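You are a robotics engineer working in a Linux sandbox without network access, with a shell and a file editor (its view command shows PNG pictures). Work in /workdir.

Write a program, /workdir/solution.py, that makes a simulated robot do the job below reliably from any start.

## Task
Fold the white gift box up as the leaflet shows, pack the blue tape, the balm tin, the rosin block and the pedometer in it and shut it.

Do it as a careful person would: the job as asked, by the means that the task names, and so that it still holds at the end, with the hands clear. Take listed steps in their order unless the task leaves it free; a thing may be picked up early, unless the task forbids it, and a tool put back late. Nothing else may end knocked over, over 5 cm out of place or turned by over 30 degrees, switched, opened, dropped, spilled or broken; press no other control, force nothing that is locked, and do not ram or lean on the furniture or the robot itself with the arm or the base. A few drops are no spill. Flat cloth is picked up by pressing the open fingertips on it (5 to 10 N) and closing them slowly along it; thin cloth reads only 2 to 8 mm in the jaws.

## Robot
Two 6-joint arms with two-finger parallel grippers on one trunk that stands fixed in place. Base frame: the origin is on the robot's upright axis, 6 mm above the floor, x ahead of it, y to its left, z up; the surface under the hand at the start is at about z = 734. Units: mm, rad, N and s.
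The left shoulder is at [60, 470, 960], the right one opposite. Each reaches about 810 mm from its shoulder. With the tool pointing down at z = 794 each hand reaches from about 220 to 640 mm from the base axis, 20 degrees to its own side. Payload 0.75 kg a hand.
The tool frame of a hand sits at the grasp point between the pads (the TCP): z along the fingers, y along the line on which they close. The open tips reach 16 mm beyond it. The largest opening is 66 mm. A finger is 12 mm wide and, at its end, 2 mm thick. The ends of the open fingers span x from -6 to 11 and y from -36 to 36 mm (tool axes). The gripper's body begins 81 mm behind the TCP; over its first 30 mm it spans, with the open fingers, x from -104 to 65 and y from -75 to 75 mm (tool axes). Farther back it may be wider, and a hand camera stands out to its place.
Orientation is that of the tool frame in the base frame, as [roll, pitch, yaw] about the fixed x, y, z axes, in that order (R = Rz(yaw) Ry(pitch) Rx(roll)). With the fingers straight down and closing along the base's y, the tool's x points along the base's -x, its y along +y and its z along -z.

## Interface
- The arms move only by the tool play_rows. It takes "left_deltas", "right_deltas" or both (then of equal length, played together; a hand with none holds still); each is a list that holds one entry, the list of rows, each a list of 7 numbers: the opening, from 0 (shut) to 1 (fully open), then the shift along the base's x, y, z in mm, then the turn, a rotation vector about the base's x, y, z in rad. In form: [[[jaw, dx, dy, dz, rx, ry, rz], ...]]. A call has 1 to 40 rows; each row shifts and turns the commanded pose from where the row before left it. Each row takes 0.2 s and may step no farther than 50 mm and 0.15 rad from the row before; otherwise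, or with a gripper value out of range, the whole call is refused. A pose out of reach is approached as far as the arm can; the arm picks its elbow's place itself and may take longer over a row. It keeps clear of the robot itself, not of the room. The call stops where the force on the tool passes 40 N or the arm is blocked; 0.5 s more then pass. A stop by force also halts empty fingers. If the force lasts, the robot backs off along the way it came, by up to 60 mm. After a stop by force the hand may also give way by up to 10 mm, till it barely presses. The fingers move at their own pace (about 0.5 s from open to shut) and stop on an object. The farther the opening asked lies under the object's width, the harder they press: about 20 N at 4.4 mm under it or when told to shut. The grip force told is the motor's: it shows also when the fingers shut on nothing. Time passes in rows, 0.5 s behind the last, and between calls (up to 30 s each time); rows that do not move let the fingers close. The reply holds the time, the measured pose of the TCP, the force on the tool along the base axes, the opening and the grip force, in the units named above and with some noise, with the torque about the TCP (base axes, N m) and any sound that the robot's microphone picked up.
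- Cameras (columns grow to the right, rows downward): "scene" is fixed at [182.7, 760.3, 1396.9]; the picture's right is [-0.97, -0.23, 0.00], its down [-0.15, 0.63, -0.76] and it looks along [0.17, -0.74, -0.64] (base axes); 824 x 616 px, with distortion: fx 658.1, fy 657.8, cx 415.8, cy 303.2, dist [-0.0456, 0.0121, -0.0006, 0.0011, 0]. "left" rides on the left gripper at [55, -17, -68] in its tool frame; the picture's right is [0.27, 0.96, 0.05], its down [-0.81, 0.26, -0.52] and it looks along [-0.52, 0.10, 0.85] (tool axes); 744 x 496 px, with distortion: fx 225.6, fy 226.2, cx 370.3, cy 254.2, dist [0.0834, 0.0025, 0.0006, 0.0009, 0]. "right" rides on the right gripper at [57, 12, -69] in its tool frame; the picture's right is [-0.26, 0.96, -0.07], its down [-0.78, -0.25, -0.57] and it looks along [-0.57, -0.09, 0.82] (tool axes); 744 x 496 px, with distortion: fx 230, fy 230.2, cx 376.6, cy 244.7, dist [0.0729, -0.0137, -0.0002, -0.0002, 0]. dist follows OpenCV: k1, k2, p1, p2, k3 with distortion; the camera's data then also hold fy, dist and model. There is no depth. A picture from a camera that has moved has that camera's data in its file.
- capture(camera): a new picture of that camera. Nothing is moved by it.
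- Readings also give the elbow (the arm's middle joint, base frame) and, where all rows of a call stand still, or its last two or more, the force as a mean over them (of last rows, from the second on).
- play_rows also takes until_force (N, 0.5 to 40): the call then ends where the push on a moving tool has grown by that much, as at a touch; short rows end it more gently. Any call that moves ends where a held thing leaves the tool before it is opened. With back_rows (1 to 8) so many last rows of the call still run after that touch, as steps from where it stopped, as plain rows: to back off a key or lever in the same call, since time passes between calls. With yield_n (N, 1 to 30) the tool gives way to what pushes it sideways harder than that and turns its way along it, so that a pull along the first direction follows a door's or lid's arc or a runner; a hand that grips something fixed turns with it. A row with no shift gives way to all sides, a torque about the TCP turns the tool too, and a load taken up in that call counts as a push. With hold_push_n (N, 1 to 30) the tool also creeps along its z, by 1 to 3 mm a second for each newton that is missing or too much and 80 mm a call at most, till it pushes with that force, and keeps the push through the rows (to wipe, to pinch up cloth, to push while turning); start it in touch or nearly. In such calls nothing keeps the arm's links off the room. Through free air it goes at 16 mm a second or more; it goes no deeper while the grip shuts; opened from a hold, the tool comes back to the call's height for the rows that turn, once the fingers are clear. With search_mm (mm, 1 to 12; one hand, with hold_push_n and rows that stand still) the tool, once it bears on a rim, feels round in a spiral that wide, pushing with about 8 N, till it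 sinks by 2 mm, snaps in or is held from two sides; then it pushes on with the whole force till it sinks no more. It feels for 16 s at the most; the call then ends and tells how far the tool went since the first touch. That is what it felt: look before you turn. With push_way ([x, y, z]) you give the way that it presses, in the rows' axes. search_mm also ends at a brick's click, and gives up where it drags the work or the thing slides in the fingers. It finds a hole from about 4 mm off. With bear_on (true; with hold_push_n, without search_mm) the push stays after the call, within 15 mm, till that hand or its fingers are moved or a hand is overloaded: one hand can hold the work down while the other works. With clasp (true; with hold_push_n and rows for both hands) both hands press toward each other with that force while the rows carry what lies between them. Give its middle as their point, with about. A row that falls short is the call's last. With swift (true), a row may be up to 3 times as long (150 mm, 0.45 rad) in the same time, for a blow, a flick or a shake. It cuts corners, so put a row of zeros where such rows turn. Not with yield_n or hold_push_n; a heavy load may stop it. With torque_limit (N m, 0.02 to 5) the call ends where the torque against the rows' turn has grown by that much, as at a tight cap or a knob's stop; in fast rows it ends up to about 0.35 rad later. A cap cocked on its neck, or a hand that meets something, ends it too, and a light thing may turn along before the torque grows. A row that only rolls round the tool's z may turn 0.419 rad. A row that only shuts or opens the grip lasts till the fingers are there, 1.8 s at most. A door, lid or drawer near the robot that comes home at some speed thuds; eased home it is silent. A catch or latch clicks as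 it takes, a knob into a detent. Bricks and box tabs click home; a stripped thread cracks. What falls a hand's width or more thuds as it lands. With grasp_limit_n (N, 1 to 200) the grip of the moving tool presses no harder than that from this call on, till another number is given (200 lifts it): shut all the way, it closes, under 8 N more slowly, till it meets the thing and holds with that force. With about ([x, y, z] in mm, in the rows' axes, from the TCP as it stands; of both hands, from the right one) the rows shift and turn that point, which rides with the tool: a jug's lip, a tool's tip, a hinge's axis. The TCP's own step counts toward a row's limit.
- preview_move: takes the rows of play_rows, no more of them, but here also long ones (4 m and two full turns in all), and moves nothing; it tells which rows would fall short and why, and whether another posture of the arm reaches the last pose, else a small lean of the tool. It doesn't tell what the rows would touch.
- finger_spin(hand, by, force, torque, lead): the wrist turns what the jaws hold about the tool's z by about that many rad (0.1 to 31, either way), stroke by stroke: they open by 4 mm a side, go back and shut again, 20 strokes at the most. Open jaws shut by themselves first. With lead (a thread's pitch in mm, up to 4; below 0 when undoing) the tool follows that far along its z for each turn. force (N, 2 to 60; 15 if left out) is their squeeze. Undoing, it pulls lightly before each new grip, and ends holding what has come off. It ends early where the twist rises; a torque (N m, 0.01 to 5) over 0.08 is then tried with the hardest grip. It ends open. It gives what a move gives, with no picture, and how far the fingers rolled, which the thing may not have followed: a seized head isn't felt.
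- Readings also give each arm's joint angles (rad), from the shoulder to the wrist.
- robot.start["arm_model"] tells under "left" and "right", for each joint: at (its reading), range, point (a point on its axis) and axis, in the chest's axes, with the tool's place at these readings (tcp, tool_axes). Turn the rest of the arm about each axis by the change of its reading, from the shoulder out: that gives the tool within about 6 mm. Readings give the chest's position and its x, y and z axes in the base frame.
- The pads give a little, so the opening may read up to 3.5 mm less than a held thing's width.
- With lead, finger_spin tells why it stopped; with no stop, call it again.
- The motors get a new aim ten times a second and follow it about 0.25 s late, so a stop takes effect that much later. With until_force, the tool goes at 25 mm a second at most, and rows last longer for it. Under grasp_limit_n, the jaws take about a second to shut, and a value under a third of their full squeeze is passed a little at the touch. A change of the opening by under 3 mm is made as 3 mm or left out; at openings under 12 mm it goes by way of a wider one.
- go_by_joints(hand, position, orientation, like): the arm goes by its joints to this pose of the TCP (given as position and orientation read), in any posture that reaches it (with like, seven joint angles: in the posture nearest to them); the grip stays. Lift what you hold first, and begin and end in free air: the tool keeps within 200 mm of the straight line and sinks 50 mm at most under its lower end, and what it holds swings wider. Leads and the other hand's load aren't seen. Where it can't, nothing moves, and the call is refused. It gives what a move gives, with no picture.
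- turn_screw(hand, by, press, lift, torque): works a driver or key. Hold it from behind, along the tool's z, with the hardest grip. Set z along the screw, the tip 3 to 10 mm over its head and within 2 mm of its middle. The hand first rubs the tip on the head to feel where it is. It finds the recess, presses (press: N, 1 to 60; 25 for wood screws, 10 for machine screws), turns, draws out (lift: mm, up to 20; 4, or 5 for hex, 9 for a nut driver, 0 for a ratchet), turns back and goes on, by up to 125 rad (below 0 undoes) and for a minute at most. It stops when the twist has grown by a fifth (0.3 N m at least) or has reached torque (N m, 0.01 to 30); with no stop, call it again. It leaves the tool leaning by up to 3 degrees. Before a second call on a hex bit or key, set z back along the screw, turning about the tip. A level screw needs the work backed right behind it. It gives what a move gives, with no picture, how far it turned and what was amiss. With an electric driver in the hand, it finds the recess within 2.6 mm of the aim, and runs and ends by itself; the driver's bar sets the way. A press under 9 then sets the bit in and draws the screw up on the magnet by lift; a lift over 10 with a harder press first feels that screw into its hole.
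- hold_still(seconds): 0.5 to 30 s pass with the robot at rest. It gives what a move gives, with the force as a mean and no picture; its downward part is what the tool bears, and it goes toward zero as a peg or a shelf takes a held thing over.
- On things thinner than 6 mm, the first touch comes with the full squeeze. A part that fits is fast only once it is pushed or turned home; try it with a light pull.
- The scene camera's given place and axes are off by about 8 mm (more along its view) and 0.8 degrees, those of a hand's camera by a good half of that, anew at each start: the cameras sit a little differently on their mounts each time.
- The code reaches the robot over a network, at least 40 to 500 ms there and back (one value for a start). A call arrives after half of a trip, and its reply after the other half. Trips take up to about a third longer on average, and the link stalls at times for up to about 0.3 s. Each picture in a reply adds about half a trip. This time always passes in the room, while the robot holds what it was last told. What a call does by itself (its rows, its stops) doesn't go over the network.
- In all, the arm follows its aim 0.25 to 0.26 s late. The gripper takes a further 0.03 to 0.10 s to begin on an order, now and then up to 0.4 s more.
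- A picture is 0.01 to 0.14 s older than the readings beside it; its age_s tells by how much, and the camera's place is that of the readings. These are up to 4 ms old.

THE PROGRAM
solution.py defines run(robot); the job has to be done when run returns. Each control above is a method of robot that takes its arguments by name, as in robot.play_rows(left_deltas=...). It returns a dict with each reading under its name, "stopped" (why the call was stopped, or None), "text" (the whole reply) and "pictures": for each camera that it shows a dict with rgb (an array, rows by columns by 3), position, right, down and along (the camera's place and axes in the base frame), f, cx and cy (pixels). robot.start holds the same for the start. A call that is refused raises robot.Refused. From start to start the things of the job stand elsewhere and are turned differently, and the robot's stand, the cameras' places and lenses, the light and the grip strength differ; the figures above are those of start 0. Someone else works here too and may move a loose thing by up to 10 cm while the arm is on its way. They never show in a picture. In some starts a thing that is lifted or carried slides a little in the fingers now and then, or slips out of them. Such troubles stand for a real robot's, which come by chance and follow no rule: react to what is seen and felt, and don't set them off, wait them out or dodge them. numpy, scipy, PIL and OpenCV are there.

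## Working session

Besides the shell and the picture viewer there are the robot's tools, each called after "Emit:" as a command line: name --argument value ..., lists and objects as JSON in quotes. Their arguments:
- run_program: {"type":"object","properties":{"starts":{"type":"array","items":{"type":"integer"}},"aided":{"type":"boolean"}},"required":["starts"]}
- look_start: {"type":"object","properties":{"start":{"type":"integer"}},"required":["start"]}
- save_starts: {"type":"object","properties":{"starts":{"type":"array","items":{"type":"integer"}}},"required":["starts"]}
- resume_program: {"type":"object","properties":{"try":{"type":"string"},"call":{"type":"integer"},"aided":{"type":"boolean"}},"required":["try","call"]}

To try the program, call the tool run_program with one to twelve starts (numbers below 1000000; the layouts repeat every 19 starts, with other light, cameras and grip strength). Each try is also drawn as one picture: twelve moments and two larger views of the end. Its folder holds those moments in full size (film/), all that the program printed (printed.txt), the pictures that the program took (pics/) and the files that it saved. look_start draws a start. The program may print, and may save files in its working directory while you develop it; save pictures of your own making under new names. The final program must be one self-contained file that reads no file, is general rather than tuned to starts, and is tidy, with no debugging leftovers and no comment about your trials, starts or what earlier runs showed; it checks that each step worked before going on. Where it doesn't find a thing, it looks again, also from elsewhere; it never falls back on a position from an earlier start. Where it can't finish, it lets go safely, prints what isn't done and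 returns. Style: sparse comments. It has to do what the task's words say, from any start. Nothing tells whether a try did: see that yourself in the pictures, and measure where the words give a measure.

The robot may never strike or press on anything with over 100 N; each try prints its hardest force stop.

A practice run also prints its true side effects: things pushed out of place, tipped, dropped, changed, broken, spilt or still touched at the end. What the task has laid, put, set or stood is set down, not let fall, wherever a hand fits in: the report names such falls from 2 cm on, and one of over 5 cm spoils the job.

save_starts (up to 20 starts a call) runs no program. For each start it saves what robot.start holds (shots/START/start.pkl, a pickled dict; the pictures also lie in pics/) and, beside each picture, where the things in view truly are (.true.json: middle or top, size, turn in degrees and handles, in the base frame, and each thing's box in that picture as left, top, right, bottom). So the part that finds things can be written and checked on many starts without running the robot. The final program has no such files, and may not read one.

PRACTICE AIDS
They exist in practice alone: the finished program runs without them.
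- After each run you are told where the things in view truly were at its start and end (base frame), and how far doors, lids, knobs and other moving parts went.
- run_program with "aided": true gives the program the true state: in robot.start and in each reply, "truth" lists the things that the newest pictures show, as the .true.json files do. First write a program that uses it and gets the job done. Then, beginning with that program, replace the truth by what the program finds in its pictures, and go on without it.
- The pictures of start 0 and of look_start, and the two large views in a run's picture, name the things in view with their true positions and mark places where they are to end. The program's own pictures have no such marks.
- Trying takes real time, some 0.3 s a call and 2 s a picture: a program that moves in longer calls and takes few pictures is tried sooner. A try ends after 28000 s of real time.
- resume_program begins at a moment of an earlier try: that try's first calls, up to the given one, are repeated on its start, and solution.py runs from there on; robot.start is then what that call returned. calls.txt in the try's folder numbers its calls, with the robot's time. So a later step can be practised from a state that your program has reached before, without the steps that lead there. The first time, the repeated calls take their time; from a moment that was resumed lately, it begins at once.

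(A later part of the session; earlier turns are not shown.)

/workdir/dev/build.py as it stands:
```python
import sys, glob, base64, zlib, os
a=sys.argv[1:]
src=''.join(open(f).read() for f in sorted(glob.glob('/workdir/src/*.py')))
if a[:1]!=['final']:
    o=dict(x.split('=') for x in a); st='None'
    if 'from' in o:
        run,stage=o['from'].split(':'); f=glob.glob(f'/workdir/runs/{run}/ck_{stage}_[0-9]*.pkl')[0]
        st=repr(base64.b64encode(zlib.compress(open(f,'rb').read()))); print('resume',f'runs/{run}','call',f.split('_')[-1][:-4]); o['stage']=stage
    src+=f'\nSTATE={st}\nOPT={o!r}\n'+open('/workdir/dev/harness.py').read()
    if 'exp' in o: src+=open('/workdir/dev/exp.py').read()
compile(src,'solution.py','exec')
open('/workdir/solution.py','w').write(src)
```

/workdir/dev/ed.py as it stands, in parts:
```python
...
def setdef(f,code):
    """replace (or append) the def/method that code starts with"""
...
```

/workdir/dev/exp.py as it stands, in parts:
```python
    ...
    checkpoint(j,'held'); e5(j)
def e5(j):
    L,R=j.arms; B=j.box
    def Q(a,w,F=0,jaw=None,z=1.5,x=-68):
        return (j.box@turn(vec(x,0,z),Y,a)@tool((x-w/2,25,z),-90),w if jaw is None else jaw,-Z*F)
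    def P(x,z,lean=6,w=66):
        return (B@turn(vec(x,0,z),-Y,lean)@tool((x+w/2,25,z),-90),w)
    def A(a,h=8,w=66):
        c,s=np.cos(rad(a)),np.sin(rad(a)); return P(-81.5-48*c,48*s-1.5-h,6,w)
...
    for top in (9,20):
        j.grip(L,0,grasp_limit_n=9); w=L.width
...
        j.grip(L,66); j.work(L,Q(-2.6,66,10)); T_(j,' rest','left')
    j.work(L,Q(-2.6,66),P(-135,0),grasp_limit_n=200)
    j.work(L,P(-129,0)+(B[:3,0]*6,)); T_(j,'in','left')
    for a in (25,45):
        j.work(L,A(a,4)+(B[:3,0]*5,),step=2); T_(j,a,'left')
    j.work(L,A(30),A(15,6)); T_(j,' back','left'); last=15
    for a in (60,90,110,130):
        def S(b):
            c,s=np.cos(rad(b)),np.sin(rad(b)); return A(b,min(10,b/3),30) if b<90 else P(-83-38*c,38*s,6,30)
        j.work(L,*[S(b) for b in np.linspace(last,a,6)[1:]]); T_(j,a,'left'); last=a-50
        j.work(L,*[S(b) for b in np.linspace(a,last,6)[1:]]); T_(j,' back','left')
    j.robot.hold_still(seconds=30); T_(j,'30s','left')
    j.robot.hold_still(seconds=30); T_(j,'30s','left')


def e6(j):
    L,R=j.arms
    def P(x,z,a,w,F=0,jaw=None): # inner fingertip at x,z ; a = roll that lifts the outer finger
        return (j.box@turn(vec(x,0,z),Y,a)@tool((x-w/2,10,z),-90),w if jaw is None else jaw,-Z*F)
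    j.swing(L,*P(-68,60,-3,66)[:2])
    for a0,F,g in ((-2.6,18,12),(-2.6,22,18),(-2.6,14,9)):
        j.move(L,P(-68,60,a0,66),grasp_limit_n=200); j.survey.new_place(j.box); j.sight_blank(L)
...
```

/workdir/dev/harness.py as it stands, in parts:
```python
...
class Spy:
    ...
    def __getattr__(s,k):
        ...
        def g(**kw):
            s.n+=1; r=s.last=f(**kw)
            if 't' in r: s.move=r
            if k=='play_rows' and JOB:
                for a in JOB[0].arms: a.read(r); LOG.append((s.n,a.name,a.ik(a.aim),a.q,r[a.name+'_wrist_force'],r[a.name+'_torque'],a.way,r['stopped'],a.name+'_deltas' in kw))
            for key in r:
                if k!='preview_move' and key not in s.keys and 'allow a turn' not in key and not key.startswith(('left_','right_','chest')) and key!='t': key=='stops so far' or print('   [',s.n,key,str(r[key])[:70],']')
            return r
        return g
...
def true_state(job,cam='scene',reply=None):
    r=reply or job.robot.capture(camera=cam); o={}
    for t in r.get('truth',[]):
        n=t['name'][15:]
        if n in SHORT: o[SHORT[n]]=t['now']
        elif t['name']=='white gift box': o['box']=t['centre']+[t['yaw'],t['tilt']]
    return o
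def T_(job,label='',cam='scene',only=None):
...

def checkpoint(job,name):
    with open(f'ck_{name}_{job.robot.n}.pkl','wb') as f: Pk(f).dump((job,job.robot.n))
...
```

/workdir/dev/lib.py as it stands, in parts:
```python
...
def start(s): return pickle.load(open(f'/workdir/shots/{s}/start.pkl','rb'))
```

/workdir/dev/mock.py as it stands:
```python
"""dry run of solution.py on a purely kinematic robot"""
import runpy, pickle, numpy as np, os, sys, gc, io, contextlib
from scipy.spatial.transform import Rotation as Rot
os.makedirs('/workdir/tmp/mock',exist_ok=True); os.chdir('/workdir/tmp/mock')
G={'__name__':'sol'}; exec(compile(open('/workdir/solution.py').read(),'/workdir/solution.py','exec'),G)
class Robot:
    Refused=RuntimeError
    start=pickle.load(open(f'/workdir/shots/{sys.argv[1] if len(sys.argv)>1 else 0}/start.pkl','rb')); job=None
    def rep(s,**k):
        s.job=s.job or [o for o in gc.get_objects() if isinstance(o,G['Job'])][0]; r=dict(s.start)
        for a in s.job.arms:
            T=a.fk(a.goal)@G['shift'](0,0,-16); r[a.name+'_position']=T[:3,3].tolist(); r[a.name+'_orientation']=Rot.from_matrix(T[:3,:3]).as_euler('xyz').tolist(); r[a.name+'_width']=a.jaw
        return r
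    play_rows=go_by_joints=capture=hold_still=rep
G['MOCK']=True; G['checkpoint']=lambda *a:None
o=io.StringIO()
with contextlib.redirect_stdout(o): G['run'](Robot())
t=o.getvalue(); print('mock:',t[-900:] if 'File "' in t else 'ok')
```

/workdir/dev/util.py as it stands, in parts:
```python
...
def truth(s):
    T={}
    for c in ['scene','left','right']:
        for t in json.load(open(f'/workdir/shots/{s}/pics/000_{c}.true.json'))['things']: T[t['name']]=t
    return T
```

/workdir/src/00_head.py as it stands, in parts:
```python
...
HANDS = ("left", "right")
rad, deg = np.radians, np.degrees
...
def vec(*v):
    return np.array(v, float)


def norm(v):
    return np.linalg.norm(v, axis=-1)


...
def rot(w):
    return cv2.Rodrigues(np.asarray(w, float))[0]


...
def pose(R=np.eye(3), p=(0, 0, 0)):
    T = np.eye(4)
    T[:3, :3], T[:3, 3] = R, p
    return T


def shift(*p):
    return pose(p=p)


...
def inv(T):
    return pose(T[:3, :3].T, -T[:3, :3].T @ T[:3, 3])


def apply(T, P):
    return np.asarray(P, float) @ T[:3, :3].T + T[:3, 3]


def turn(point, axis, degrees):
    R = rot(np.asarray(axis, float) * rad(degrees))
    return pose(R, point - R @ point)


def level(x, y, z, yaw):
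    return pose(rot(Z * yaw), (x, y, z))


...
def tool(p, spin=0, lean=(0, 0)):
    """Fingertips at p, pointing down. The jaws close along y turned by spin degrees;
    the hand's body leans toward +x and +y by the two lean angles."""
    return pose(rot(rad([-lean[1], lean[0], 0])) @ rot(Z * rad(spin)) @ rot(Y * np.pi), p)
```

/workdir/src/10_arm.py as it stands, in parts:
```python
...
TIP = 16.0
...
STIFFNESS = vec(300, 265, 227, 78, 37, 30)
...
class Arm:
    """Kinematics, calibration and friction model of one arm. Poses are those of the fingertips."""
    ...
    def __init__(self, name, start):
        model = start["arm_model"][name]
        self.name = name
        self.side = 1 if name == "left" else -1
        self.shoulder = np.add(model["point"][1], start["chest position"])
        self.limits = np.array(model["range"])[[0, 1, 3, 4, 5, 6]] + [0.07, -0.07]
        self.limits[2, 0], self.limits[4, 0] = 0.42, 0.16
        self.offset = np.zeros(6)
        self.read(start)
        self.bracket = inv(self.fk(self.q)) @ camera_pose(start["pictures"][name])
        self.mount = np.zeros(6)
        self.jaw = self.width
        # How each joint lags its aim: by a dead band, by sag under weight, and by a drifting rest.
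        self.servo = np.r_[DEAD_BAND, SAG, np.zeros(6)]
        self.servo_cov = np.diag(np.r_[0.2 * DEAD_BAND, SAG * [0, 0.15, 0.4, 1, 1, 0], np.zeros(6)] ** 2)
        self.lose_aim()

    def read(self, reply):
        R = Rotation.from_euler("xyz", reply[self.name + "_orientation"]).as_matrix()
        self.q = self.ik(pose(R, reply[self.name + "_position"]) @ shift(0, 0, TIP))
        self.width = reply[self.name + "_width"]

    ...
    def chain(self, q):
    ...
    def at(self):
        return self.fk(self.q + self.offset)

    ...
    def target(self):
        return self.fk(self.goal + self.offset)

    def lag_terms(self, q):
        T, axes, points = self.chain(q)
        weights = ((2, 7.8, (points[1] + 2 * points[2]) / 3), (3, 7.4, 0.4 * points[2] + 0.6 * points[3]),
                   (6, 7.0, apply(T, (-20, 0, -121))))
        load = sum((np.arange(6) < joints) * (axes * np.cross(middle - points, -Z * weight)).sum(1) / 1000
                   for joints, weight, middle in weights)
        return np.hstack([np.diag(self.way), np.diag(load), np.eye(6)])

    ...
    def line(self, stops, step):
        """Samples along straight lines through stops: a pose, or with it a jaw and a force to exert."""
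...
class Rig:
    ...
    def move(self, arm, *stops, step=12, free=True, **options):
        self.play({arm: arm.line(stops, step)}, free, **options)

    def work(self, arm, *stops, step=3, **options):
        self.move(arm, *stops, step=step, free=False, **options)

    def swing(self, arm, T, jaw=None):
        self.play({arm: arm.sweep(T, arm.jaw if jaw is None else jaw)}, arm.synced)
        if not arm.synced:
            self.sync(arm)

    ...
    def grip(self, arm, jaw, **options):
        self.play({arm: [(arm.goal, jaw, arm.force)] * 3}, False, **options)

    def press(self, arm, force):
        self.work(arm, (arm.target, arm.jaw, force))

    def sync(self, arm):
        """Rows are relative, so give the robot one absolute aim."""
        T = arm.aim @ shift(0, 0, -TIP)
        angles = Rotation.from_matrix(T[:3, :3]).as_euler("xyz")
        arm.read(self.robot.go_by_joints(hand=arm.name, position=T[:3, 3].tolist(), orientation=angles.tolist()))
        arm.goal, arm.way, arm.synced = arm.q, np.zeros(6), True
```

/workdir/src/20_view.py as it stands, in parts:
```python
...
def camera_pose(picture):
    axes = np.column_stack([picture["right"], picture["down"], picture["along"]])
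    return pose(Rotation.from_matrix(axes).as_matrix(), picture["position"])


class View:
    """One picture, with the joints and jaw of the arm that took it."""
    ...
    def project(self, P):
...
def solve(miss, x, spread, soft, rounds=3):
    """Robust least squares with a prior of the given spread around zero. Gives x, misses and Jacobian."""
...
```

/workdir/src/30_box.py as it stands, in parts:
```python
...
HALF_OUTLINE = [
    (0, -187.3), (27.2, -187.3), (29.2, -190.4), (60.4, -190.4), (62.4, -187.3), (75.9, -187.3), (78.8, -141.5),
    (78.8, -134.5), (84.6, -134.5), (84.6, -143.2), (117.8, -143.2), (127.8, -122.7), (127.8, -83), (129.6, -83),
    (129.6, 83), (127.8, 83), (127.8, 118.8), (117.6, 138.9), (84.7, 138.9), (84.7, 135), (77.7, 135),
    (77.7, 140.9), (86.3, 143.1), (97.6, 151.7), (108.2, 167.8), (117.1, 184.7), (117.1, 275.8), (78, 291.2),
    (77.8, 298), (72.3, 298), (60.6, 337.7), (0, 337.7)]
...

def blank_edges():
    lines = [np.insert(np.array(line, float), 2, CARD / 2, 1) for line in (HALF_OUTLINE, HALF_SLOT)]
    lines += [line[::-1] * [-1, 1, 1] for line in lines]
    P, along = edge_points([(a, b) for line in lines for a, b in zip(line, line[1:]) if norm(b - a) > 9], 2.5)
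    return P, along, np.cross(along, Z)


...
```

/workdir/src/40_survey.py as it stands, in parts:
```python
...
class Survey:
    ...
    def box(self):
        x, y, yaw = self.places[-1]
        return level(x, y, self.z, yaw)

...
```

```bash
cd /workdir && cat > tmp/sv2.py <<'EOF'
import sys; sys.path.insert(0,'dev'); from lib import *
A={n:Arm(n,start(0)) for n in HANDS}
for n,name,aq,q,F,M,way,st,moved in pickle.load(open(sys.argv[1]+'/servo.pkl','rb')):
    if not moved or not int(sys.argv[2])<=n<=int(sys.argv[3]): continue
    a=A[name]; T,ax,pt=a.chain(q); p=apply(T,(0,0,-TIP))
    tau=STIFFNESS*(aq-q-a.lag_terms(q)@a.servo)
    Jv=np.cross(ax,p-pt)/1000
    print(n,np.array(F),np.array(M)*10,'| 6x6',-np.linalg.solve(np.c_[Jv,ax],tau),'| lsq',-np.linalg.lstsq(Jv,tau,rcond=None)[0])
EOF
python3 tmp/sv2.py runs/020_start0 0 73; sed -n 72,77p runs/020_start0/calls.txt; python3 -c "
import pickle; print(pickle.load(open('shots/0/start.pkl','rb'))['text'][:1500])"
```

```text
62 [-6.4 11.8  4. ] [2.5 1.5 0.9] | 6x6 [-6.  14.7  9.  -2.9 -0.8 -0. ] | lsq [-2.2  7.7 11.9]
63 [ 2.4 -3.1  4.8] [2.6 1.8 0.2] | 6x6 [-2.5  7.5 13.8 -1.7  0.1 -0.2] | lsq [-1.2  4.1 14.8]
64 [ 2.8 -2.7 14.6] [-1.9  2.8 -0.6] | 6x6 [-3.3  6.8 24.3 -1.2 -0.8 -0.1] | lsq [-1.3  3.6 25.3]
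65 [ 1.3 -0.2 14.2] [-0.1 -4.9 -1.5] | 6x6 [-2.   7.  24.5 -1.  -0.9 -0.1] | lsq [-0.2  4.  25.4]
66 [-14.1  16.6  20.4] [-1.4 -7.   0.8] | 6x6 [-28.2  29.8  27.8  -5.6  -6.2   0.2] | lsq [-14.6  11.6  33.1]
67 [-15.1  18.3  20.5] [-2.1 -8.2 -0.5] | 6x6 [-26.6  27.2  26.2  -5.   -6.1   0.7] | lsq [-11.6   9.5  30.1]
69 [-2.9  2.5  2.9] [-0.2 -0.4  0.4] | 6x6 [-28.9  25.3  27.5  -4.5  -6.3   0.8] | lsq [-14.    8.5  31.1]
70 [ 5.4 -8.7  2.6] [ 2.5 -0.6  1.1] | 6x6 [ 7.7 -9.7  0.8  1.5  2.4 -0.1] | lsq [ 3.4 -4.2 -1.1]
72 [ 4.8 -6.7  2. ] [ 1.2 -2.5 -0.3] | 6x6 [ 6.6 -8.1  0.9  1.5  1.4 -0.1] | lsq [ 3.5 -3.6 -0.6]
73 [-16.6  20.1  23.7] [-1.8 -7.4 -0.6] | 6x6 [-25.1  23.1  27.1  -4.6  -4.7   0.2] | lsq [-14.6   8.6  31.2]
72 193.8 s play_rows
73 197.9 s play_rows
74 201.4 s play_rows
75 201.7 s capture
76 204.6 s play_rows
77 207.1 s play_rows
t: 0.0
left_position: [289.8, -8.9, 978.4]
left_orientation: [3.126, -0.007, 3.142]
left_wrist_force: [1.4, -0.9, -0.2]
left_torque: [0.01, 0.07, 0.0]
left_width: 66.1
left_finger_force: 0.0
left_joint angles: [1.124, 0.682, 0.0, 0.812, 0.002, 1.665, 1.122]
left_elbow: [162.0, 258.1, 1155.0]
right_position: [334.1, -318.6, 1010.0]
right_orientation: [-3.136, -0.007, -3.14]
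right_wrist_force: [-0.4, -0.7, -0.3]
right_torque: [0.01, 0.0, -0.01]
right_width: 66.1
right_finger_force: 0.1
right_joint angles: [0.504, -0.131, 0.0, 1.888, 0.0, 1.393, 0.503]
right_elbow: [76.9, -460.1, 1264.9]
chest position: [0.1, -0.3, 959.9]
chest axes: [[1.0, 0.0001, 0.0], [-0.0001, 1.0, 0.0], [0.0, 0.0, 1.0]]
```

```bash
cd /workdir && dev/p <<'EOF'
import re
s=open('/workdir/dev/harness.py').read()
a=s.index("            for key in r:"); b=s.index("            return r")
s=s[:a]+"""            for l in r['text'].splitlines():
                if k not in ('preview_move','capture') and l.split(':')[0] not in s.keys and 'allow a turn' not in l and 'stops so far' not in l: print('   [',s.n,l[:150],']')
"""+s[b:]
open('/workdir/dev/harness.py','w').write(s)
setdef('dev/exp.py','''
def e5(j):
    L,R=j.arms; B=j.box
    def Q(a,w,F=0,jaw=None,z=1.5,x=-68):
        return (j.box@turn(vec(x,0,z),Y,a)@tool((x-w/2,25,z),-90),w if jaw is None else jaw,-Z*F)
    def P(x,z,lean=6,w=66):
        return (B@turn(vec(x,0,z),-Y,lean)@tool((x+w/2,25,z),-90),w)
    def A(a,h=8,w=66):
        c,s=np.cos(rad(a)),np.sin(rad(a)); return P(-81.5-48*c,48*s-1.5-h,6,w)
    j.press(R,-Z*20)
    j.swing(L,*Q(-2.6,66,z=60)[:2]); j.move(L,Q(-2.6,66,z=12)); j.work(L,Q(-2.6,66),Q(-2.6,66,10))
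    for top in (11,):
        j.grip(L,0,grasp_limit_n=10); w=L.width
        j.work(L,Q(0,w,10,0),step=0.5); j.work(L,Q(top,w,10,0),step=1.5); T_(j,top,'left')
        j.robot.hold_still(seconds=30); T_(j,'30s','left')
        j.grip(L,66); T_(j,' rest','left')
    j.work(L,P(-135,4),P(-135,-1.5),grasp_limit_n=200)
    j.work(L,P(-129,-1.5)+(B[:3,0]*8,)); T_(j,'in','left')
    for a in (15,30,45):
        j.work(L,A(a,2)+(B[:3,0]*8,),step=2); T_(j,a,'left')
    j.work(L,P(-135,15),P(-135,0)); T_(j,' back','left')
    checkpoint(j,'lifted'); e7(j)
def e7(j):
    L,R=j.arms; B=j.box; last=20
    def P(x,z,lean=6,w=20):
        return (B@turn(vec(x,0,z),-Y,lean)@tool((x+w/2,25,z),-90,(0,12)),w)
    def S(b):
        c,s=np.cos(rad(b)),np.sin(rad(b)); return P(-81.5-48*c,48*s-1.5-min(10,b/3)) if b<90 else P(-83-38*c,38*s)
    for a in (70,100,130,160,185):
        j.work(L,*[S(b) for b in np.linspace(last,a,8)[1:]]); T_(j,a,'left'); last=a/2-20
        j.work(L,*[S(b) for b in np.linspace(a,last,8)[1:]]); T_(j,' back','left')
    j.robot.hold_still(seconds=30); T_(j,'30s','left')
''')
EOF
python3 dev/build.py exp=e5 from=013_start0:held && python3 dev/mock.py
```

```text
resume runs/013_start0 call 61
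mock: ok
```

Emit:
resume_program --try "runs/013_start0" --call 61 --aided true

```text
start 0: the program ran to its end; ended at 302 s after 40 calls; force stops 1, the hardest at 40 N; side effects: lifter box is still touched; lifter box left side is still touched; picture: runs/021_start0/film.png
truly, at the start (base frame, mm): white gift box middle [390.0, 57.0, 735.0], turned -14.0 degrees; blue tape middle [272.0, -260.0, 748.0], turned 16.0 degrees; white gift box inside top [391.0, 58.0, 737.0], turned -14.0 degrees; balm tin middle [288.0, -204.0, 748.0], turned -5.0 degrees; rosin block middle [359.0, -218.0, 748.0], turned 115.0 degrees; pedometer middle [374.0, -292.0, 747.0], turned 23.0 degrees; white gift box left front ear middle [261.0, -28.0, 735.0], turned to -0.0 degrees (shut 90.0, open 0.0); white gift box front wall middle [364.0, -51.0, 735.0], turned to -0.0 degrees (shut 90.0, open 0.0); white gift box left side middle [288.0, 81.0, 735.0], turned to 0.0 degrees (shut 90.0, open 0.0); white gift box wall top middle [358.0, -78.0, 735.0], turned to -0.0 degrees (shut 90.0, open 0.0); white gift box inner wall middle [352.0, -104.0, 735.0], turned to 0.0 degrees (shut 90.0, open 0.0); gift goods tray middle [313.0, -247.0, 739.0], turned -92.0 degrees; white gift box right front ear middle [467.0, -77.0, 735.0], turned to -0.0 degrees (shut 90.0, open 0.0); white gift box left back ear middle [314.0, 188.0, 735.0], turned to 0.0 degrees (shut 90.0, open 0.0); white gift box right side middle [493.0, 32.0, 735.0], turned to 0.0 degrees (shut 90.0, open 0.0); white gift box back wall middle [416.0, 164.0, 735.0], turned to -0.0 degrees (shut 90.0, open 0.0)
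truly, at the end (base frame, mm): white gift box middle [393.0, 48.0, 735.0], turned -14.0 degrees; blue tape middle [272.0, -260.0, 748.0], turned 16.0 degrees; white gift box inside top [394.0, 50.0, 737.0], turned -14.0 degrees; balm tin middle [288.0, -204.0, 748.0], turned -5.0 degrees; rosin block middle [359.0, -218.0, 748.0], turned 115.0 degrees; pedometer middle [374.0, -292.0, 747.0], turned 23.0 degrees; white gift box left side middle [334.0, 63.0, 749.0], turned to 145.2 degrees (shut 90.0, open 0.0); white gift box left back ear middle [352.0, 168.0, 759.0], turned to -27.9 degrees (shut 90.0, open 0.0); white gift box right side middle [496.0, 23.0, 735.0], turned to 0.0 degrees (shut 90.0, open 0.0); white gift box back wall middle [420.0, 156.0, 735.0], turned to 0.0 degrees (shut 90.0, open 0.0); white gift box front wall middle [367.0, -60.0, 735.0], turned to 0.0 degrees (shut 90.0, open 0.0); white gift box right front ear middle [469.0, -86.0, 735.0], turned to 0.0 degrees (shut 90.0, open 0.0); white gift box wall top middle [361.0, -86.0, 735.0], turned to -0.0 degrees (shut 90.0, open 0.0); white gift box left front ear middle [300.0, -41.0, 760.0], turned to -27.7 degrees (shut 90.0, open 0.0); white gift box right back ear middle [522.0, 130.0, 735.0], turned to 0.0 degrees (shut 90.0, open 0.0); white gift box inner wall middle [354.0, -112.0, 735.0], turned to -0.0 degrees (shut 90.0, open 0.0)
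truly, parts that move: white gift box left front ear turns from 90 (shut) to 0 (open) degrees: -0 at the start, -30.2 to -0 on the way, -27.7 at the end; white gift box front wall turns from 90 (shut) to 0 (open) degrees: -0 at the start, -0 to -0 on the way, 0 at the end; white gift box left side turns from 90 (shut) to 0 (open) degrees: 0 at the start, 0 to 147.6 on the way, 145.2 at the end; white gift box wall top turns from 90 (shut) to 0 (open) degrees: -0 at the start, -0 to -0 on the way, -0 at the end; white gift box inner wall turns from 90 (shut) to 0 (open) degrees: 0 at the start, 0 to 0 on the way, -0 at the end; white gift box right front ear turns from 90 (shut) to 0 (open) degrees: -0 at the start, -0 to -0 on the way, 0 at the end; white gift box left back ear turns from 90 (shut) to 0 (open) degrees: 0 at the start, -30.1 to 0 on the way, -27.9 at the end; white gift box right side turns from 90 (shut) to 0 (open) degrees: 0 at the start, 0 to 0 on the way, 0 at the end
   [ 66 left_mean force: [6.78, -9.73, 15.35] ]
   [ 66 right_mean force: [15.97, 19.55, 20.12] ]
#69 11: Ls=16 B(389,52,735,-13,0) l(-100,25,7.1)e(-5,-0,0)w55g10F(1,1,-10)28
   [ 70 left_mean force: [-13.69, 14.44, 17.28] ]
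   [ 70 right_mean force: [15.24, 17.62, 21.44] ]
#71 30s: Ls=16 B(390,52,735,-13,0) l(-100,25,7.1)e(-5,-0,0)w55g9F(1,1,-10)25
   [ 72 left_mean force: [-0.81, -0.25, 1.56] ]
   [ 72 right_mean force: [14.56, 17.62, 21.81] ]
#73  rest: Ls=4 B(390,52,735,-13,0) l(-102,22,8.4)e(-6,-3,2)w65g0F(3,3,-11)5
#76 in: Ls=3 B(390,51,735,-13,0) l(-95,22,3.1)e(1,-3,1)w66g0F(7,2,1)31
#78 15: Ls=11 B(390,51,735,-13,0) l(-95,21,9.1)e(0,-4,-3)w66g0F(7,4,7)16
#80 30: Ls=25 B(390,51,735,-13,0) l(-91,22,20.2)e(-1,-3,-4)w66g1F(7,5,7)16
#82 45: Ls=48 B(390,51,735,-13,0) l(-81,21,35.1)e(2,-4,1)w66g0F(8,4,1)14
#84  back: Ls=22 B(390,51,735,-13,0) l(-106,28,2.4)e(-4,3,-1)w66g0F(2,0,1)16
#86 70: Ls=55 B(390,51,735,-13,0) l(-98,24,32.5)e(-10,-1,-2)w22g4F(6,4,0)22
#88  back: Ls=14 B(390,51,735,-13,0) l(-116,26,9.0)e(1,1,2)w21g2F(0,-0,-3)9
#90 100: Ls=87 B(390,51,735,-13,0) l(-73,25,37.0)e(-6,-0,-1)w22g2F(2,3,1)19
#92  back: Ls=30 B(390,51,735,-13,0) l(-113,26,15.3)e(0,1,2)w20g0F(-1,-2,-2)7
#94 130: Ls=118 B(390,50,735,-14,0) l(-55,23,32.4)e(-7,-2,2)w21g1F(4,-1,-5)28
#96  back: Ls=54 B(390,50,735,-14,0) l(-106,26,24.2)e(-0,1,1)w20g0F(0,-0,-1)7
#98 160: Ls=148 Lb=-30 Lf=-30 B(390,49,735,-14,0) l(-43,22,19.9)e(-6,-3,6)w23g5F(5,-0,-9)32
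#100  back: Ls=78 Lb=-13 Lf=-13 B(390,49,735,-14,0) l(-96,25,32.9)e(0,0,2)w20g0F(-1,-1,-2)13
   [ 101 stopped in row 30 (left hand): the force on the tool passed its limit at 40 N (the readings are from after the stop); the commanded pose is now the me ]
File "e5:688 > e7:720 > work:274 > move:271 > play:265 Failed('a move was cut short (stopped in row 30 (left hand): the force on the to
```

```bash
cd /workdir && dev/p <<'EOF'
sub('dev/harness.py',"and 'stops so far' not in l","and 'stops so far' not in l and '_mean ' not in l")
setdef('dev/exp.py','''
def e7(j):
    L,R=j.arms; B=j.box; last=22
    def P(x,z,lean=6,w=6):
        return (B@turn(vec(x,0,z),-Y,lean)@tool((x+w/2,25,z),-90,(0,12)),w)
    def S(b):
        c,s=np.cos(rad(b)),np.sin(rad(b)); return P(-81.5-48*c,48*s-1.5-min(10,b/3),w=40) if b<90 else P(-83-38*c,38*s,w=40)
    def back(l):
        p=apply(inv(B),L.target[:3,3]); j.move(L,P(p[0]-20,58,w=40),P(-130,58,w=40),free=False); return T_(j,l,'left').get('Ls',30)
    for a,wait in ((70,0),(100,0),(100,0),(100,60),(130,0),(130,60),(145,0),(160,0)):
        j.work(L,*[S(b) for b in np.linspace(last-8,a,8)],step=5); print(true_state(j,'left').get('Ls'),end=' ')
        for _ in range(wait//30): j.robot.hold_still(seconds=30); T_(j,'wait','left')
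        last=back(' back')
    j.robot.hold_still(seconds=30); T_(j,'30s','left')
''')
EOF
python3 dev/build.py exp=e7 from=021_start0:lifted && python3 dev/mock.py
```

```text
resume runs/021_start0 call 84
mock: ok
```

Emit:
resume_program --try "runs/021_start0" --call 84 --aided true

```text
start 0: the program ran to its end; ended at 435 s after 35 calls; force stops 1, the hardest at 40 N; side effects: lifter box is still touched; lifter box left side is still touched; picture: runs/022_start0/film.png
truly, at the start (base frame, mm): white gift box middle [390.0, 57.0, 735.0], turned -14.0 degrees; blue tape middle [272.0, -260.0, 748.0], turned 16.0 degrees; white gift box inside top [391.0, 58.0, 737.0], turned -14.0 degrees; balm tin middle [288.0, -204.0, 748.0], turned -5.0 degrees; rosin block middle [359.0, -218.0, 748.0], turned 115.0 degrees; pedometer middle [374.0, -292.0, 747.0], turned 23.0 degrees; white gift box left front ear middle [261.0, -28.0, 735.0], turned to -0.0 degrees (shut 90.0, open 0.0); white gift box front wall middle [364.0, -51.0, 735.0], turned to -0.0 degrees (shut 90.0, open 0.0); white gift box left side middle [288.0, 81.0, 735.0], turned to 0.0 degrees (shut 90.0, open 0.0); white gift box wall top middle [358.0, -78.0, 735.0], turned to -0.0 degrees (shut 90.0, open 0.0); white gift box inner wall middle [352.0, -104.0, 735.0], turned to 0.0 degrees (shut 90.0, open 0.0); gift goods tray middle [313.0, -247.0, 739.0], turned -92.0 degrees; white gift box right front ear middle [467.0, -77.0, 735.0], turned to -0.0 degrees (shut 90.0, open 0.0); white gift box left back ear middle [314.0, 188.0, 735.0], turned to 0.0 degrees (shut 90.0, open 0.0); white gift box right side middle [493.0, 32.0, 735.0], turned to 0.0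 degrees (shut 90.0, open 0.0); white gift box back wall middle [416.0, 164.0, 735.0], turned to -0.0 degrees (shut 90.0, open 0.0)
truly, at the end (base frame, mm): white gift box middle [397.0, 44.0, 735.0], turned -15.0 degrees; blue tape middle [272.0, -260.0, 748.0], turned 16.0 degrees; white gift box inside top [398.0, 46.0, 737.0], turned -15.0 degrees; balm tin middle [288.0, -204.0, 748.0], turned -5.0 degrees; rosin block middle [359.0, -218.0, 748.0], turned 115.0 degrees; pedometer middle [374.0, -292.0, 747.0], turned 23.0 degrees; white gift box left side middle [318.0, 65.0, 759.0], turned to 89.3 degrees (shut 90.0, open 0.0); white gift box left back ear middle [346.0, 172.0, 759.0], turned to 0.0 degrees (shut 90.0, open 0.0); white gift box right side middle [499.0, 18.0, 735.0], turned to 0.0 degrees (shut 90.0, open 0.0); white gift box back wall middle [425.0, 152.0, 735.0], turned to -0.0 degrees (shut 90.0, open 0.0); white gift box front wall middle [369.0, -63.0, 735.0], turned to 0.0 degrees (shut 90.0, open 0.0); white gift box wall top middle [362.0, -89.0, 735.0], turned to -0.0 degrees (shut 90.0, open 0.0); white gift box right back ear middle [527.0, 124.0, 735.0], turned to 0.0 degrees (shut 90.0, open 0.0); white gift box left front ear middle [289.0, -44.0, 759.0], turned to 0.0 degrees (shut 90.0, open 0.0); white gift box inner wall middle [355.0, -115.0, 735.0], turned to -0.0 degrees (shut 90.0, open 0.0); white gift box left lid wing middle [361.0, 281.0, 735.0], turned to 0.0 degrees (shut 90.0, open 0.0)
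truly, parts that move: white gift box left front ear turns from 90 (shut) to 0 (open) degrees: -0 at the start, -0 to -0 on the way, 0 at the end; white gift box front wall turns from 90 (shut) to 0 (open) degrees: -0 at the start, -0 to -0 on the way, 0 at the end; white gift box left side turns from 90 (shut) to 0 (open) degrees: 0 at the start, 0 to 125.2 on the way, 89.3 at the end; white gift box wall top turns from 90 (shut) to 0 (open) degrees: -0 at the start, -0 to -0 on the way, -0 at the end; white gift box inner wall turns from 90 (shut) to 0 (open) degrees: 0 at the start, 0 to 0 on the way, -0 at the end; white gift box right front ear turns from 90 (shut) to 0 (open) degrees: -0 at the start, -0 to -0 on the way, 0 at the end; white gift box left back ear turns from 90 (shut) to 0 (open) degrees: 0 at the start, 0 to 0 on the way, 0 at the end; white gift box right side turns from 90 (shut) to 0 (open) degrees: 0 at the start, 0 to 0 on the way, 0 at the end
54.8 #88  back: Ls=27 B(390,51,735,-13,0) l(-110,25,61.8)e(-0,-0,2)w40g0F(1,-1,-3)15
86.4 #92  back: Ls=45 B(390,51,735,-13,0) l(-111,25,61.3)e(-1,0,1)w40g0F(0,0,-2)16
88.3 #96  back: Ls=48 B(390,50,735,-13,0) l(-111,25,61.3)e(-1,0,1)w40g0F(-0,-1,-1)15
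86.7 #100 wait: Ls=87 B(390,50,735,-13,0) l(-64,24,38.2)e(-7,-1,-1)w41g2F(4,3,0)18
#102 wait: Ls=87 B(390,50,735,-14,0) l(-64,24,38.2)e(-7,-1,-1)w41g2F(4,3,0)17
#104  back: Ls=49 B(390,50,735,-14,0) l(-111,25,61.0)e(-1,-0,1)w40g0F(0,1,-1)15
107.4 #108  back: Ls=58 B(392,48,735,-14,0) l(-112,25,60.9)e(-2,-0,1)w40g0F(-0,0,-1)16
105.9 #112 wait: Ls=106 B(393,46,735,-14,0) l(-50,20,33.4)e(-11,-5,2)w41g2F(6,3,-4)27
#114 wait: Ls=104 B(394,46,735,-15,0) l(-50,20,33.4)e(-11,-5,2)w41g1F(6,3,-4)25
#116  back: Ls=62 B(394,46,735,-15,0) l(-112,25,61.4)e(-2,0,1)w40g0F(0,-0,-2)16
125.2    [ 119 stopped in row 8 (left hand): the force on the tool passed its limit at 40 N (the readings are from after the stop) (hand on the other arm); the comma ]
File "e7:724 > back:720 > move:271 > play:265 Failed('a move was cut short (stopped in row 8 (left hand): the force on the too
```

```bash
cd /workdir
cat > tmp/tops.py <<'EOF'
import sys; sys.path.insert(0,'dev'); from lib import *; from util import truth
o=[]; c=4.
for s in range(19):
    st=start(s); xs,ys=np.meshgrid(np.arange(1000,0,-c),np.arange(800,-700,-c),indexing='ij'); T=truth(s); z=T['white gift box']['centre'][2]
    v=View(st['pictures']['scene']); uv=v.project(apply(inv(camera_pose(st['pictures']['scene'])),np.stack([xs,ys,xs*0+z],-1))).astype(np.float32)
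    im=cv2.remap(st['pictures']['scene']['rgb'][...,::-1].copy(),uv[...,0],uv[...,1],1)
    px=lambda x,y:(int((800-y)/c),int((1000-x)/c))
    for y in (470,-470): cv2.circle(im,px(60,y),int(590/c),(0,255,255),1)
    cv2.line(im,px(180,800),px(180,-700),(0,0,255),1); cv2.circle(im,px(350,100),3,(255,0,0),-1)
    cv2.putText(im,str(s),(3,18),0,0.7,(0,0,255),2); o.append(im)
    print(s,[(k,t.get('centre'),t.get('yaw'),t.get('size')) for k,t in T.items() if not k.startswith('white') and k not in('blue tape','balm tin','rosin block','pedometer','gift goods tray')],T.get('gift goods tray',{}).get('yaw'))
o.append(o[0]*0); cv2.imwrite('tmp/a.png',np.vstack([np.hstack(o[i:i+4]) for i in range(0,20,4)]))
EOF
python3 tmp/tops.py
```

```text
0 [] -92.0
1 [] 131.0
2 [] -24.0
3 [] -23.0
4 [] -97.0
5 [] 40.0
6 [] 165.0
7 [] 51.0
8 [] 10.0
9 [] -162.0
10 [] -139.0
11 [] -32.0
12 [] 120.0
13 [] 171.0
14 [] 1.0
15 [] -11.0
16 [] 104.0
17 [] -4.0
18 [] None
```

View /workdir/tmp/a.png

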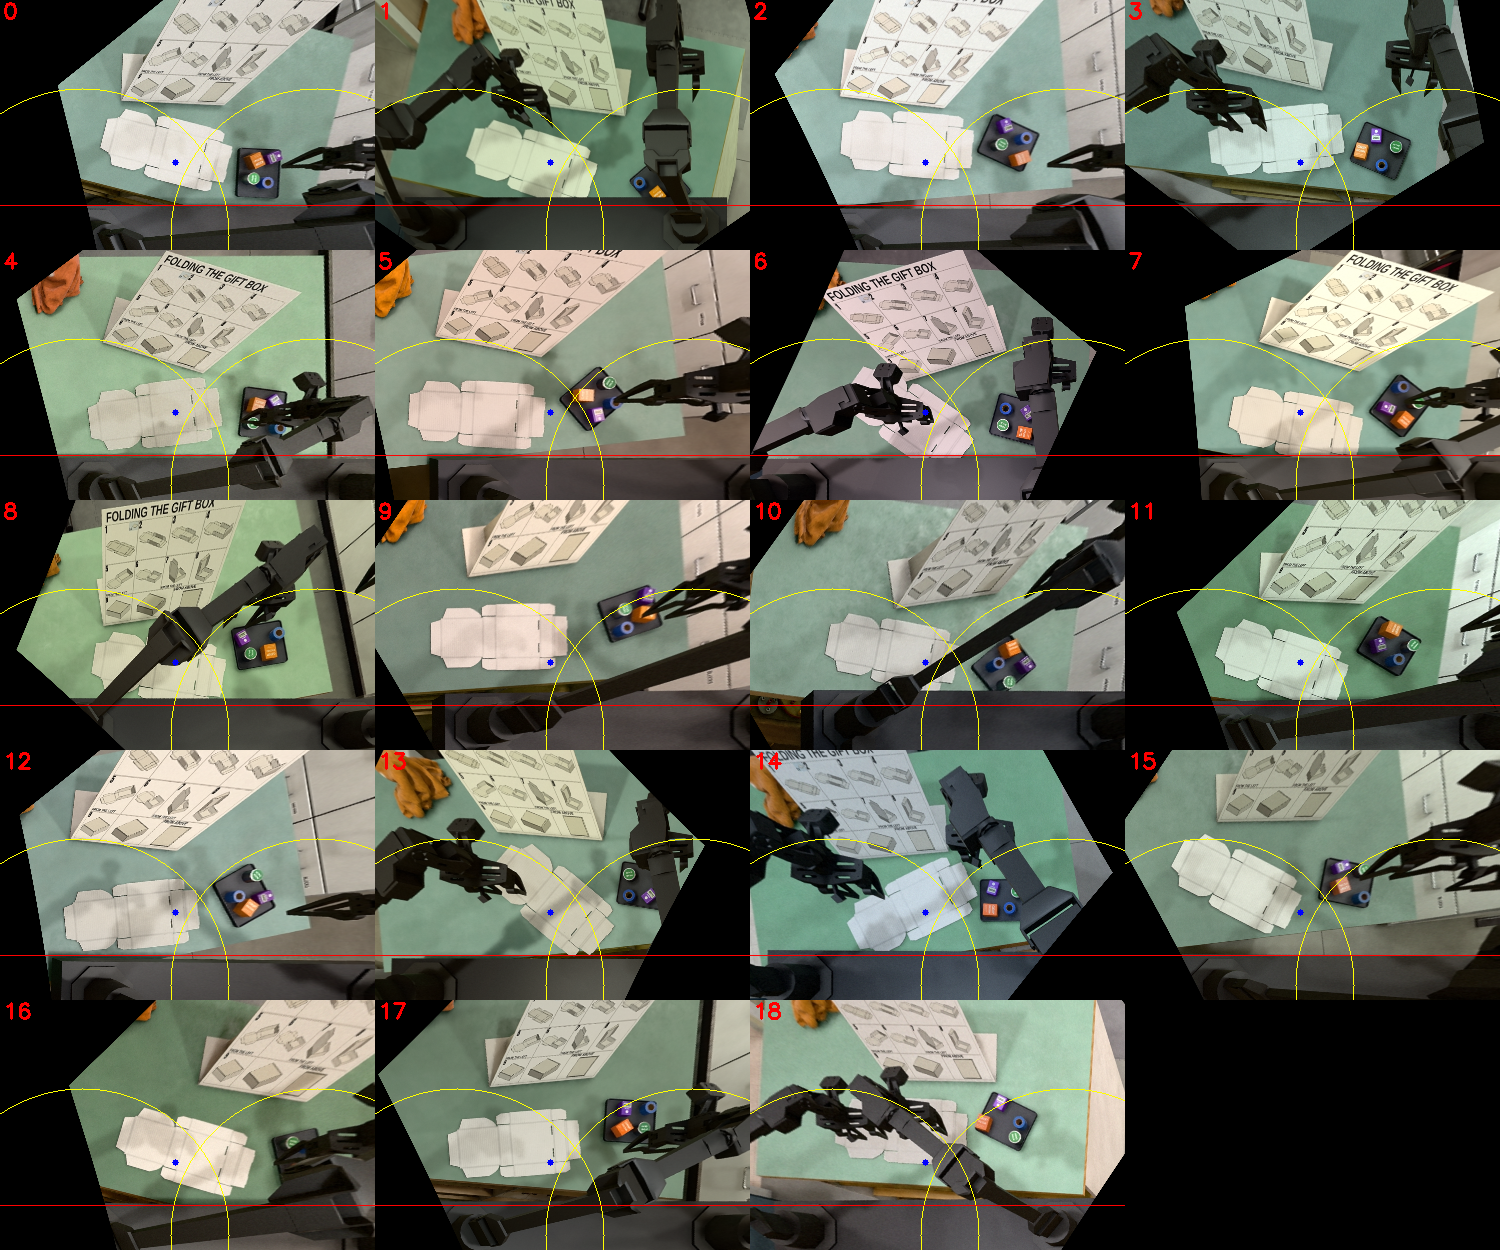

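```bash
cd /workdir && dev/p <<'EOF'
sub('src/30_box.py','''

def blank_edges():''','''
# Panel: its parent, a point on its crease, the way it lies from there, and its outline.
PANELS = {"floor": (None, (0, 0), (0, 1), [(81.5, -86.6), (81.5, 86.6)]),
          "front": ("floor", (0, -86.6), (0, -1), [(83, -134.6), (83, -86.6)]),
          "top": ("front", (0, -134.6), (0, -1), [(78.8, -141.5), (78.8, -134.6)]),
          "inner": ("top", (0, -141.5), (0, -1), [(75.9, -187.3), (78.8, -141.5)]),
          "back": ("floor", (0, 86.6), (0, 1), [(81.5, 86.6), (81.5, 134.4)]),
          "lid": ("back", (0, 134.4), (0, 1), [(77.6, 134.4), (77.6, 297.5)]),
          "flap": ("lid", (0, 297.5), (0, 1), [(72.3, 297.5), (60.6, 337.7)])}
for *_, half in PANELS.values():
    half += [(-x, y) for x, y in half[::-1]]
for hand, s in zip(HANDS, (-1, 1)):
    for name, parent, (x, y), (u, v), outline in (
            ("side", "floor", (81.5, 0), (1, 0), [(81.5, -83), (129.6, -83), (129.6, 83), (81.5, 83)]),
            ("front ear", hand + " side", (106, -83.1), (0, -1), [(84.6, -83)] + HALF_OUTLINE[9:13]),
            ("back ear", hand + " side", (106, 83.2), (0, 1), HALF_OUTLINE[15:19] + [(84.7, 83)]),
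            ("wing", "lid", (77.6, 230), (1, 0), HALF_OUTLINE[21:28])):
        PANELS[f"{hand} {name}"] = parent, (s * x, y), (s * u, v), [(s * x, y) for x, y in outline[::s]]


def crease(name):
    """Frame on a panel's crease in the flat blank: x points away from the panel, z up."""
    _, point, way, _ = PANELS[name]
    return level(*point, 0, np.arctan2(-way[1], -way[0]))


class Box:
    """Where the box is and how far each crease is folded, in degrees."""

    def __init__(self, place, angles=None):
        self.place = place
        self.angles = dict(angles or dict.fromkeys(PANELS, 0.0))

    def frame(self, name):
        """Takes a panel's points from the flat blank to where they are now."""
        parent, point, way, _ = PANELS[name]
        if parent is None:
            return self.place
        return self.frame(parent) @ turn(vec(*point, 0), (way[1], -way[0], 0), self.angles[name])

    def crease(self, name):
        return self.frame(PANELS[name][0]) @ crease(name)


def blank_edges():''')
sub('dev/harness.py','def checkpoint(','''LONG={'front wall':'front','wall top':'top','inner wall':'inner','back wall':'back','left lid wing':'left wing','right lid wing':'right wing','lid flap':'flap'}
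def true_box(job,cam='scene'):
    """true box in the calibrated frame"""
    if not hasattr(job,'tb'): job.tb=Box(job.box); job.gauge=None
    if 'MOCK' in globals(): return job.tb
    r=job.robot.capture(camera=cam); b=Box(np.eye(4),job.tb.angles); got=[]
    for t in r['truth']:
        n=t['name'][15:]; n=LONG.get(n,n) if t['name']!='white gift box' else 'floor'
        if n in PANELS: b.angles[n]=t.get('now',0); got.append((n,t['centre']))
    def mid(n):
        o=np.array(PANELS[n][3]); return np.r_[(o.min(0)+o.max(0))/2,0]-Y*1.5*(n=='inner')
    P=np.array([apply(b.frame(n),mid(n)) for n,_ in got]); Q=np.array([c for _,c in got]); p,q=P-P.mean(0),Q-Q.mean(0)
    R=rot(Z*np.arctan2(np.cross(p,q)[:,2].sum(),(p*q)[:,:2].sum())); T=pose(R,Q.mean(0)-R@P.mean(0)); T[2,3]=0
    if job.gauge is None: job.gauge=job.box@inv(T)
    b.place=job.gauge@T; job.tb=b; job.box=b.place; return b
def checkpoint(''')
open('/workdir/dev/exp.py','w').write('''
def ratchet(j,L,name,r,spin,along=0):
    for stage in range(7):
        b=true_box(j,L.name); th=b.angles[name]; C=b.crease(name)@shift(0,along,0)
        if 'MOCK' in globals(): th=(0,5,24,66,99)[stage]
        if th>85: break
        def P(x,z,a,w,F=0,jaw=None): # inner fingertip at x,z ; a = roll that lifts the outer finger
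            return (C@turn(vec(x,0,z),Y,a)@tool((x-w/2,0,z),spin),w if jaw is None else jaw,-Z*F)
        def edge(t): return vec(-r*np.cos(rad(t))-1.5*np.sin(rad(t)),r*np.sin(rad(t))-1.5)
        e=edge(th)
        if th<58:
            d=62+e[0]; a0=-2.6; h=e[1]+3
            (j.swing if stage==0 else j.move)(L,P(d,55,a0,66)[0],*[66][stage:]); j.move(L,P(d,10,a0,66)); j.work(L,P(d,1.5,a0,66),P(d,1.5,a0,66,14))
            j.grip(L,0,grasp_limit_n=9); w0=L.width; T_(j,f'{name} {th:.0f} in',L.name); d=w0+1+e[0]; C=C@shift(apply(inv(C),L.at[:3,3])[0]-d+w0/2,0,0)
            path=[]
            for t in np.arange(th+4,(18 if th<2.5 else 121),4):
                v=edge(t)-(d,0); Ln=norm(v); hh=min(h,Ln*0.75); a=deg(np.arctan2(v[1],-v[0])-np.arcsin(hh/Ln)); w=np.sqrt(Ln*Ln-hh*hh)
                if a>30 or t-a>65: break
                path.append(P(d,1.5,a,w,9,0)); last=t,a
            if th<5: j.work(L,path.pop(0),step=0.7)
            j.work(L,*path,step=3); T_(j,f' roll {last[0]:.0f} {last[1]:.0f}',L.name)
            if last[0]-last[1]>45:
                j.work(L,P(d,1.5,30,d*0.87,9,d*0.87),step=3); T_(j,' over',L.name)
        else:
            a=30; d=(63-e[1]*0.5)/0.866+e[0]
            j.move(L,P(d,50,a,66)); j.move(L,P(d+20,36,a,66),P(d+5,10,a,66)); j.work(L,P(d,1.5,a,66),P(d,1.5,a,66,10)); T_(j,f'{name} {th:.0f} d{d:.0f}',L.name)
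            j.work(L,P(d,1.5,a,30,10),grasp_limit_n=200); T_(j,' 30',L.name)
            j.work(L,P(d,1.5,a,30,20)); j.work(L,P(d-10,1.5,a,6,20),step=2); T_(j,' 6',L.name)
        j.grip(L,66); j.move(L,shift(0,0,45)@L.target,free=False); j.sync(L)
def e8(j):
    L,R=j.arms
    for name,r,spin in (('left wing',39.5,-90),('right wing',39.5,90)):
        try: ratchet(j,L,name,r,spin)
        except Failed as e:
            print('File "',e); j.move(L,(shift(0,0,60)@L.at,66),free=False); j.sync(L)
        T_(j,'end','left'); j.move(L,shift(0,0,40)@L.target)
''')
EOF
python3 dev/build.py exp=e8 from=010_start0:calibrate_both && python3 dev/mock.py
```

```text
resume runs/010_start0 call 57
mock: #62 left wing 0 in:  B() l(-88,230,0.0)e(-0,0,0)w0g0F(0,0,-14)2
File "e8:752 > ratchet:740 > work:274 > move:271 > play:245 ValueError('min() iterable argument is empty')
```

```bash
cd /workdir && sed -i 's/w0=L.width;/w0=L.width or 61;/' dev/exp.py && python3 dev/build.py exp=e8 from=010_start0:calibrate_both && python3 dev/mock.py
```

```text
resume runs/010_start0 call 57
mock: ok
```

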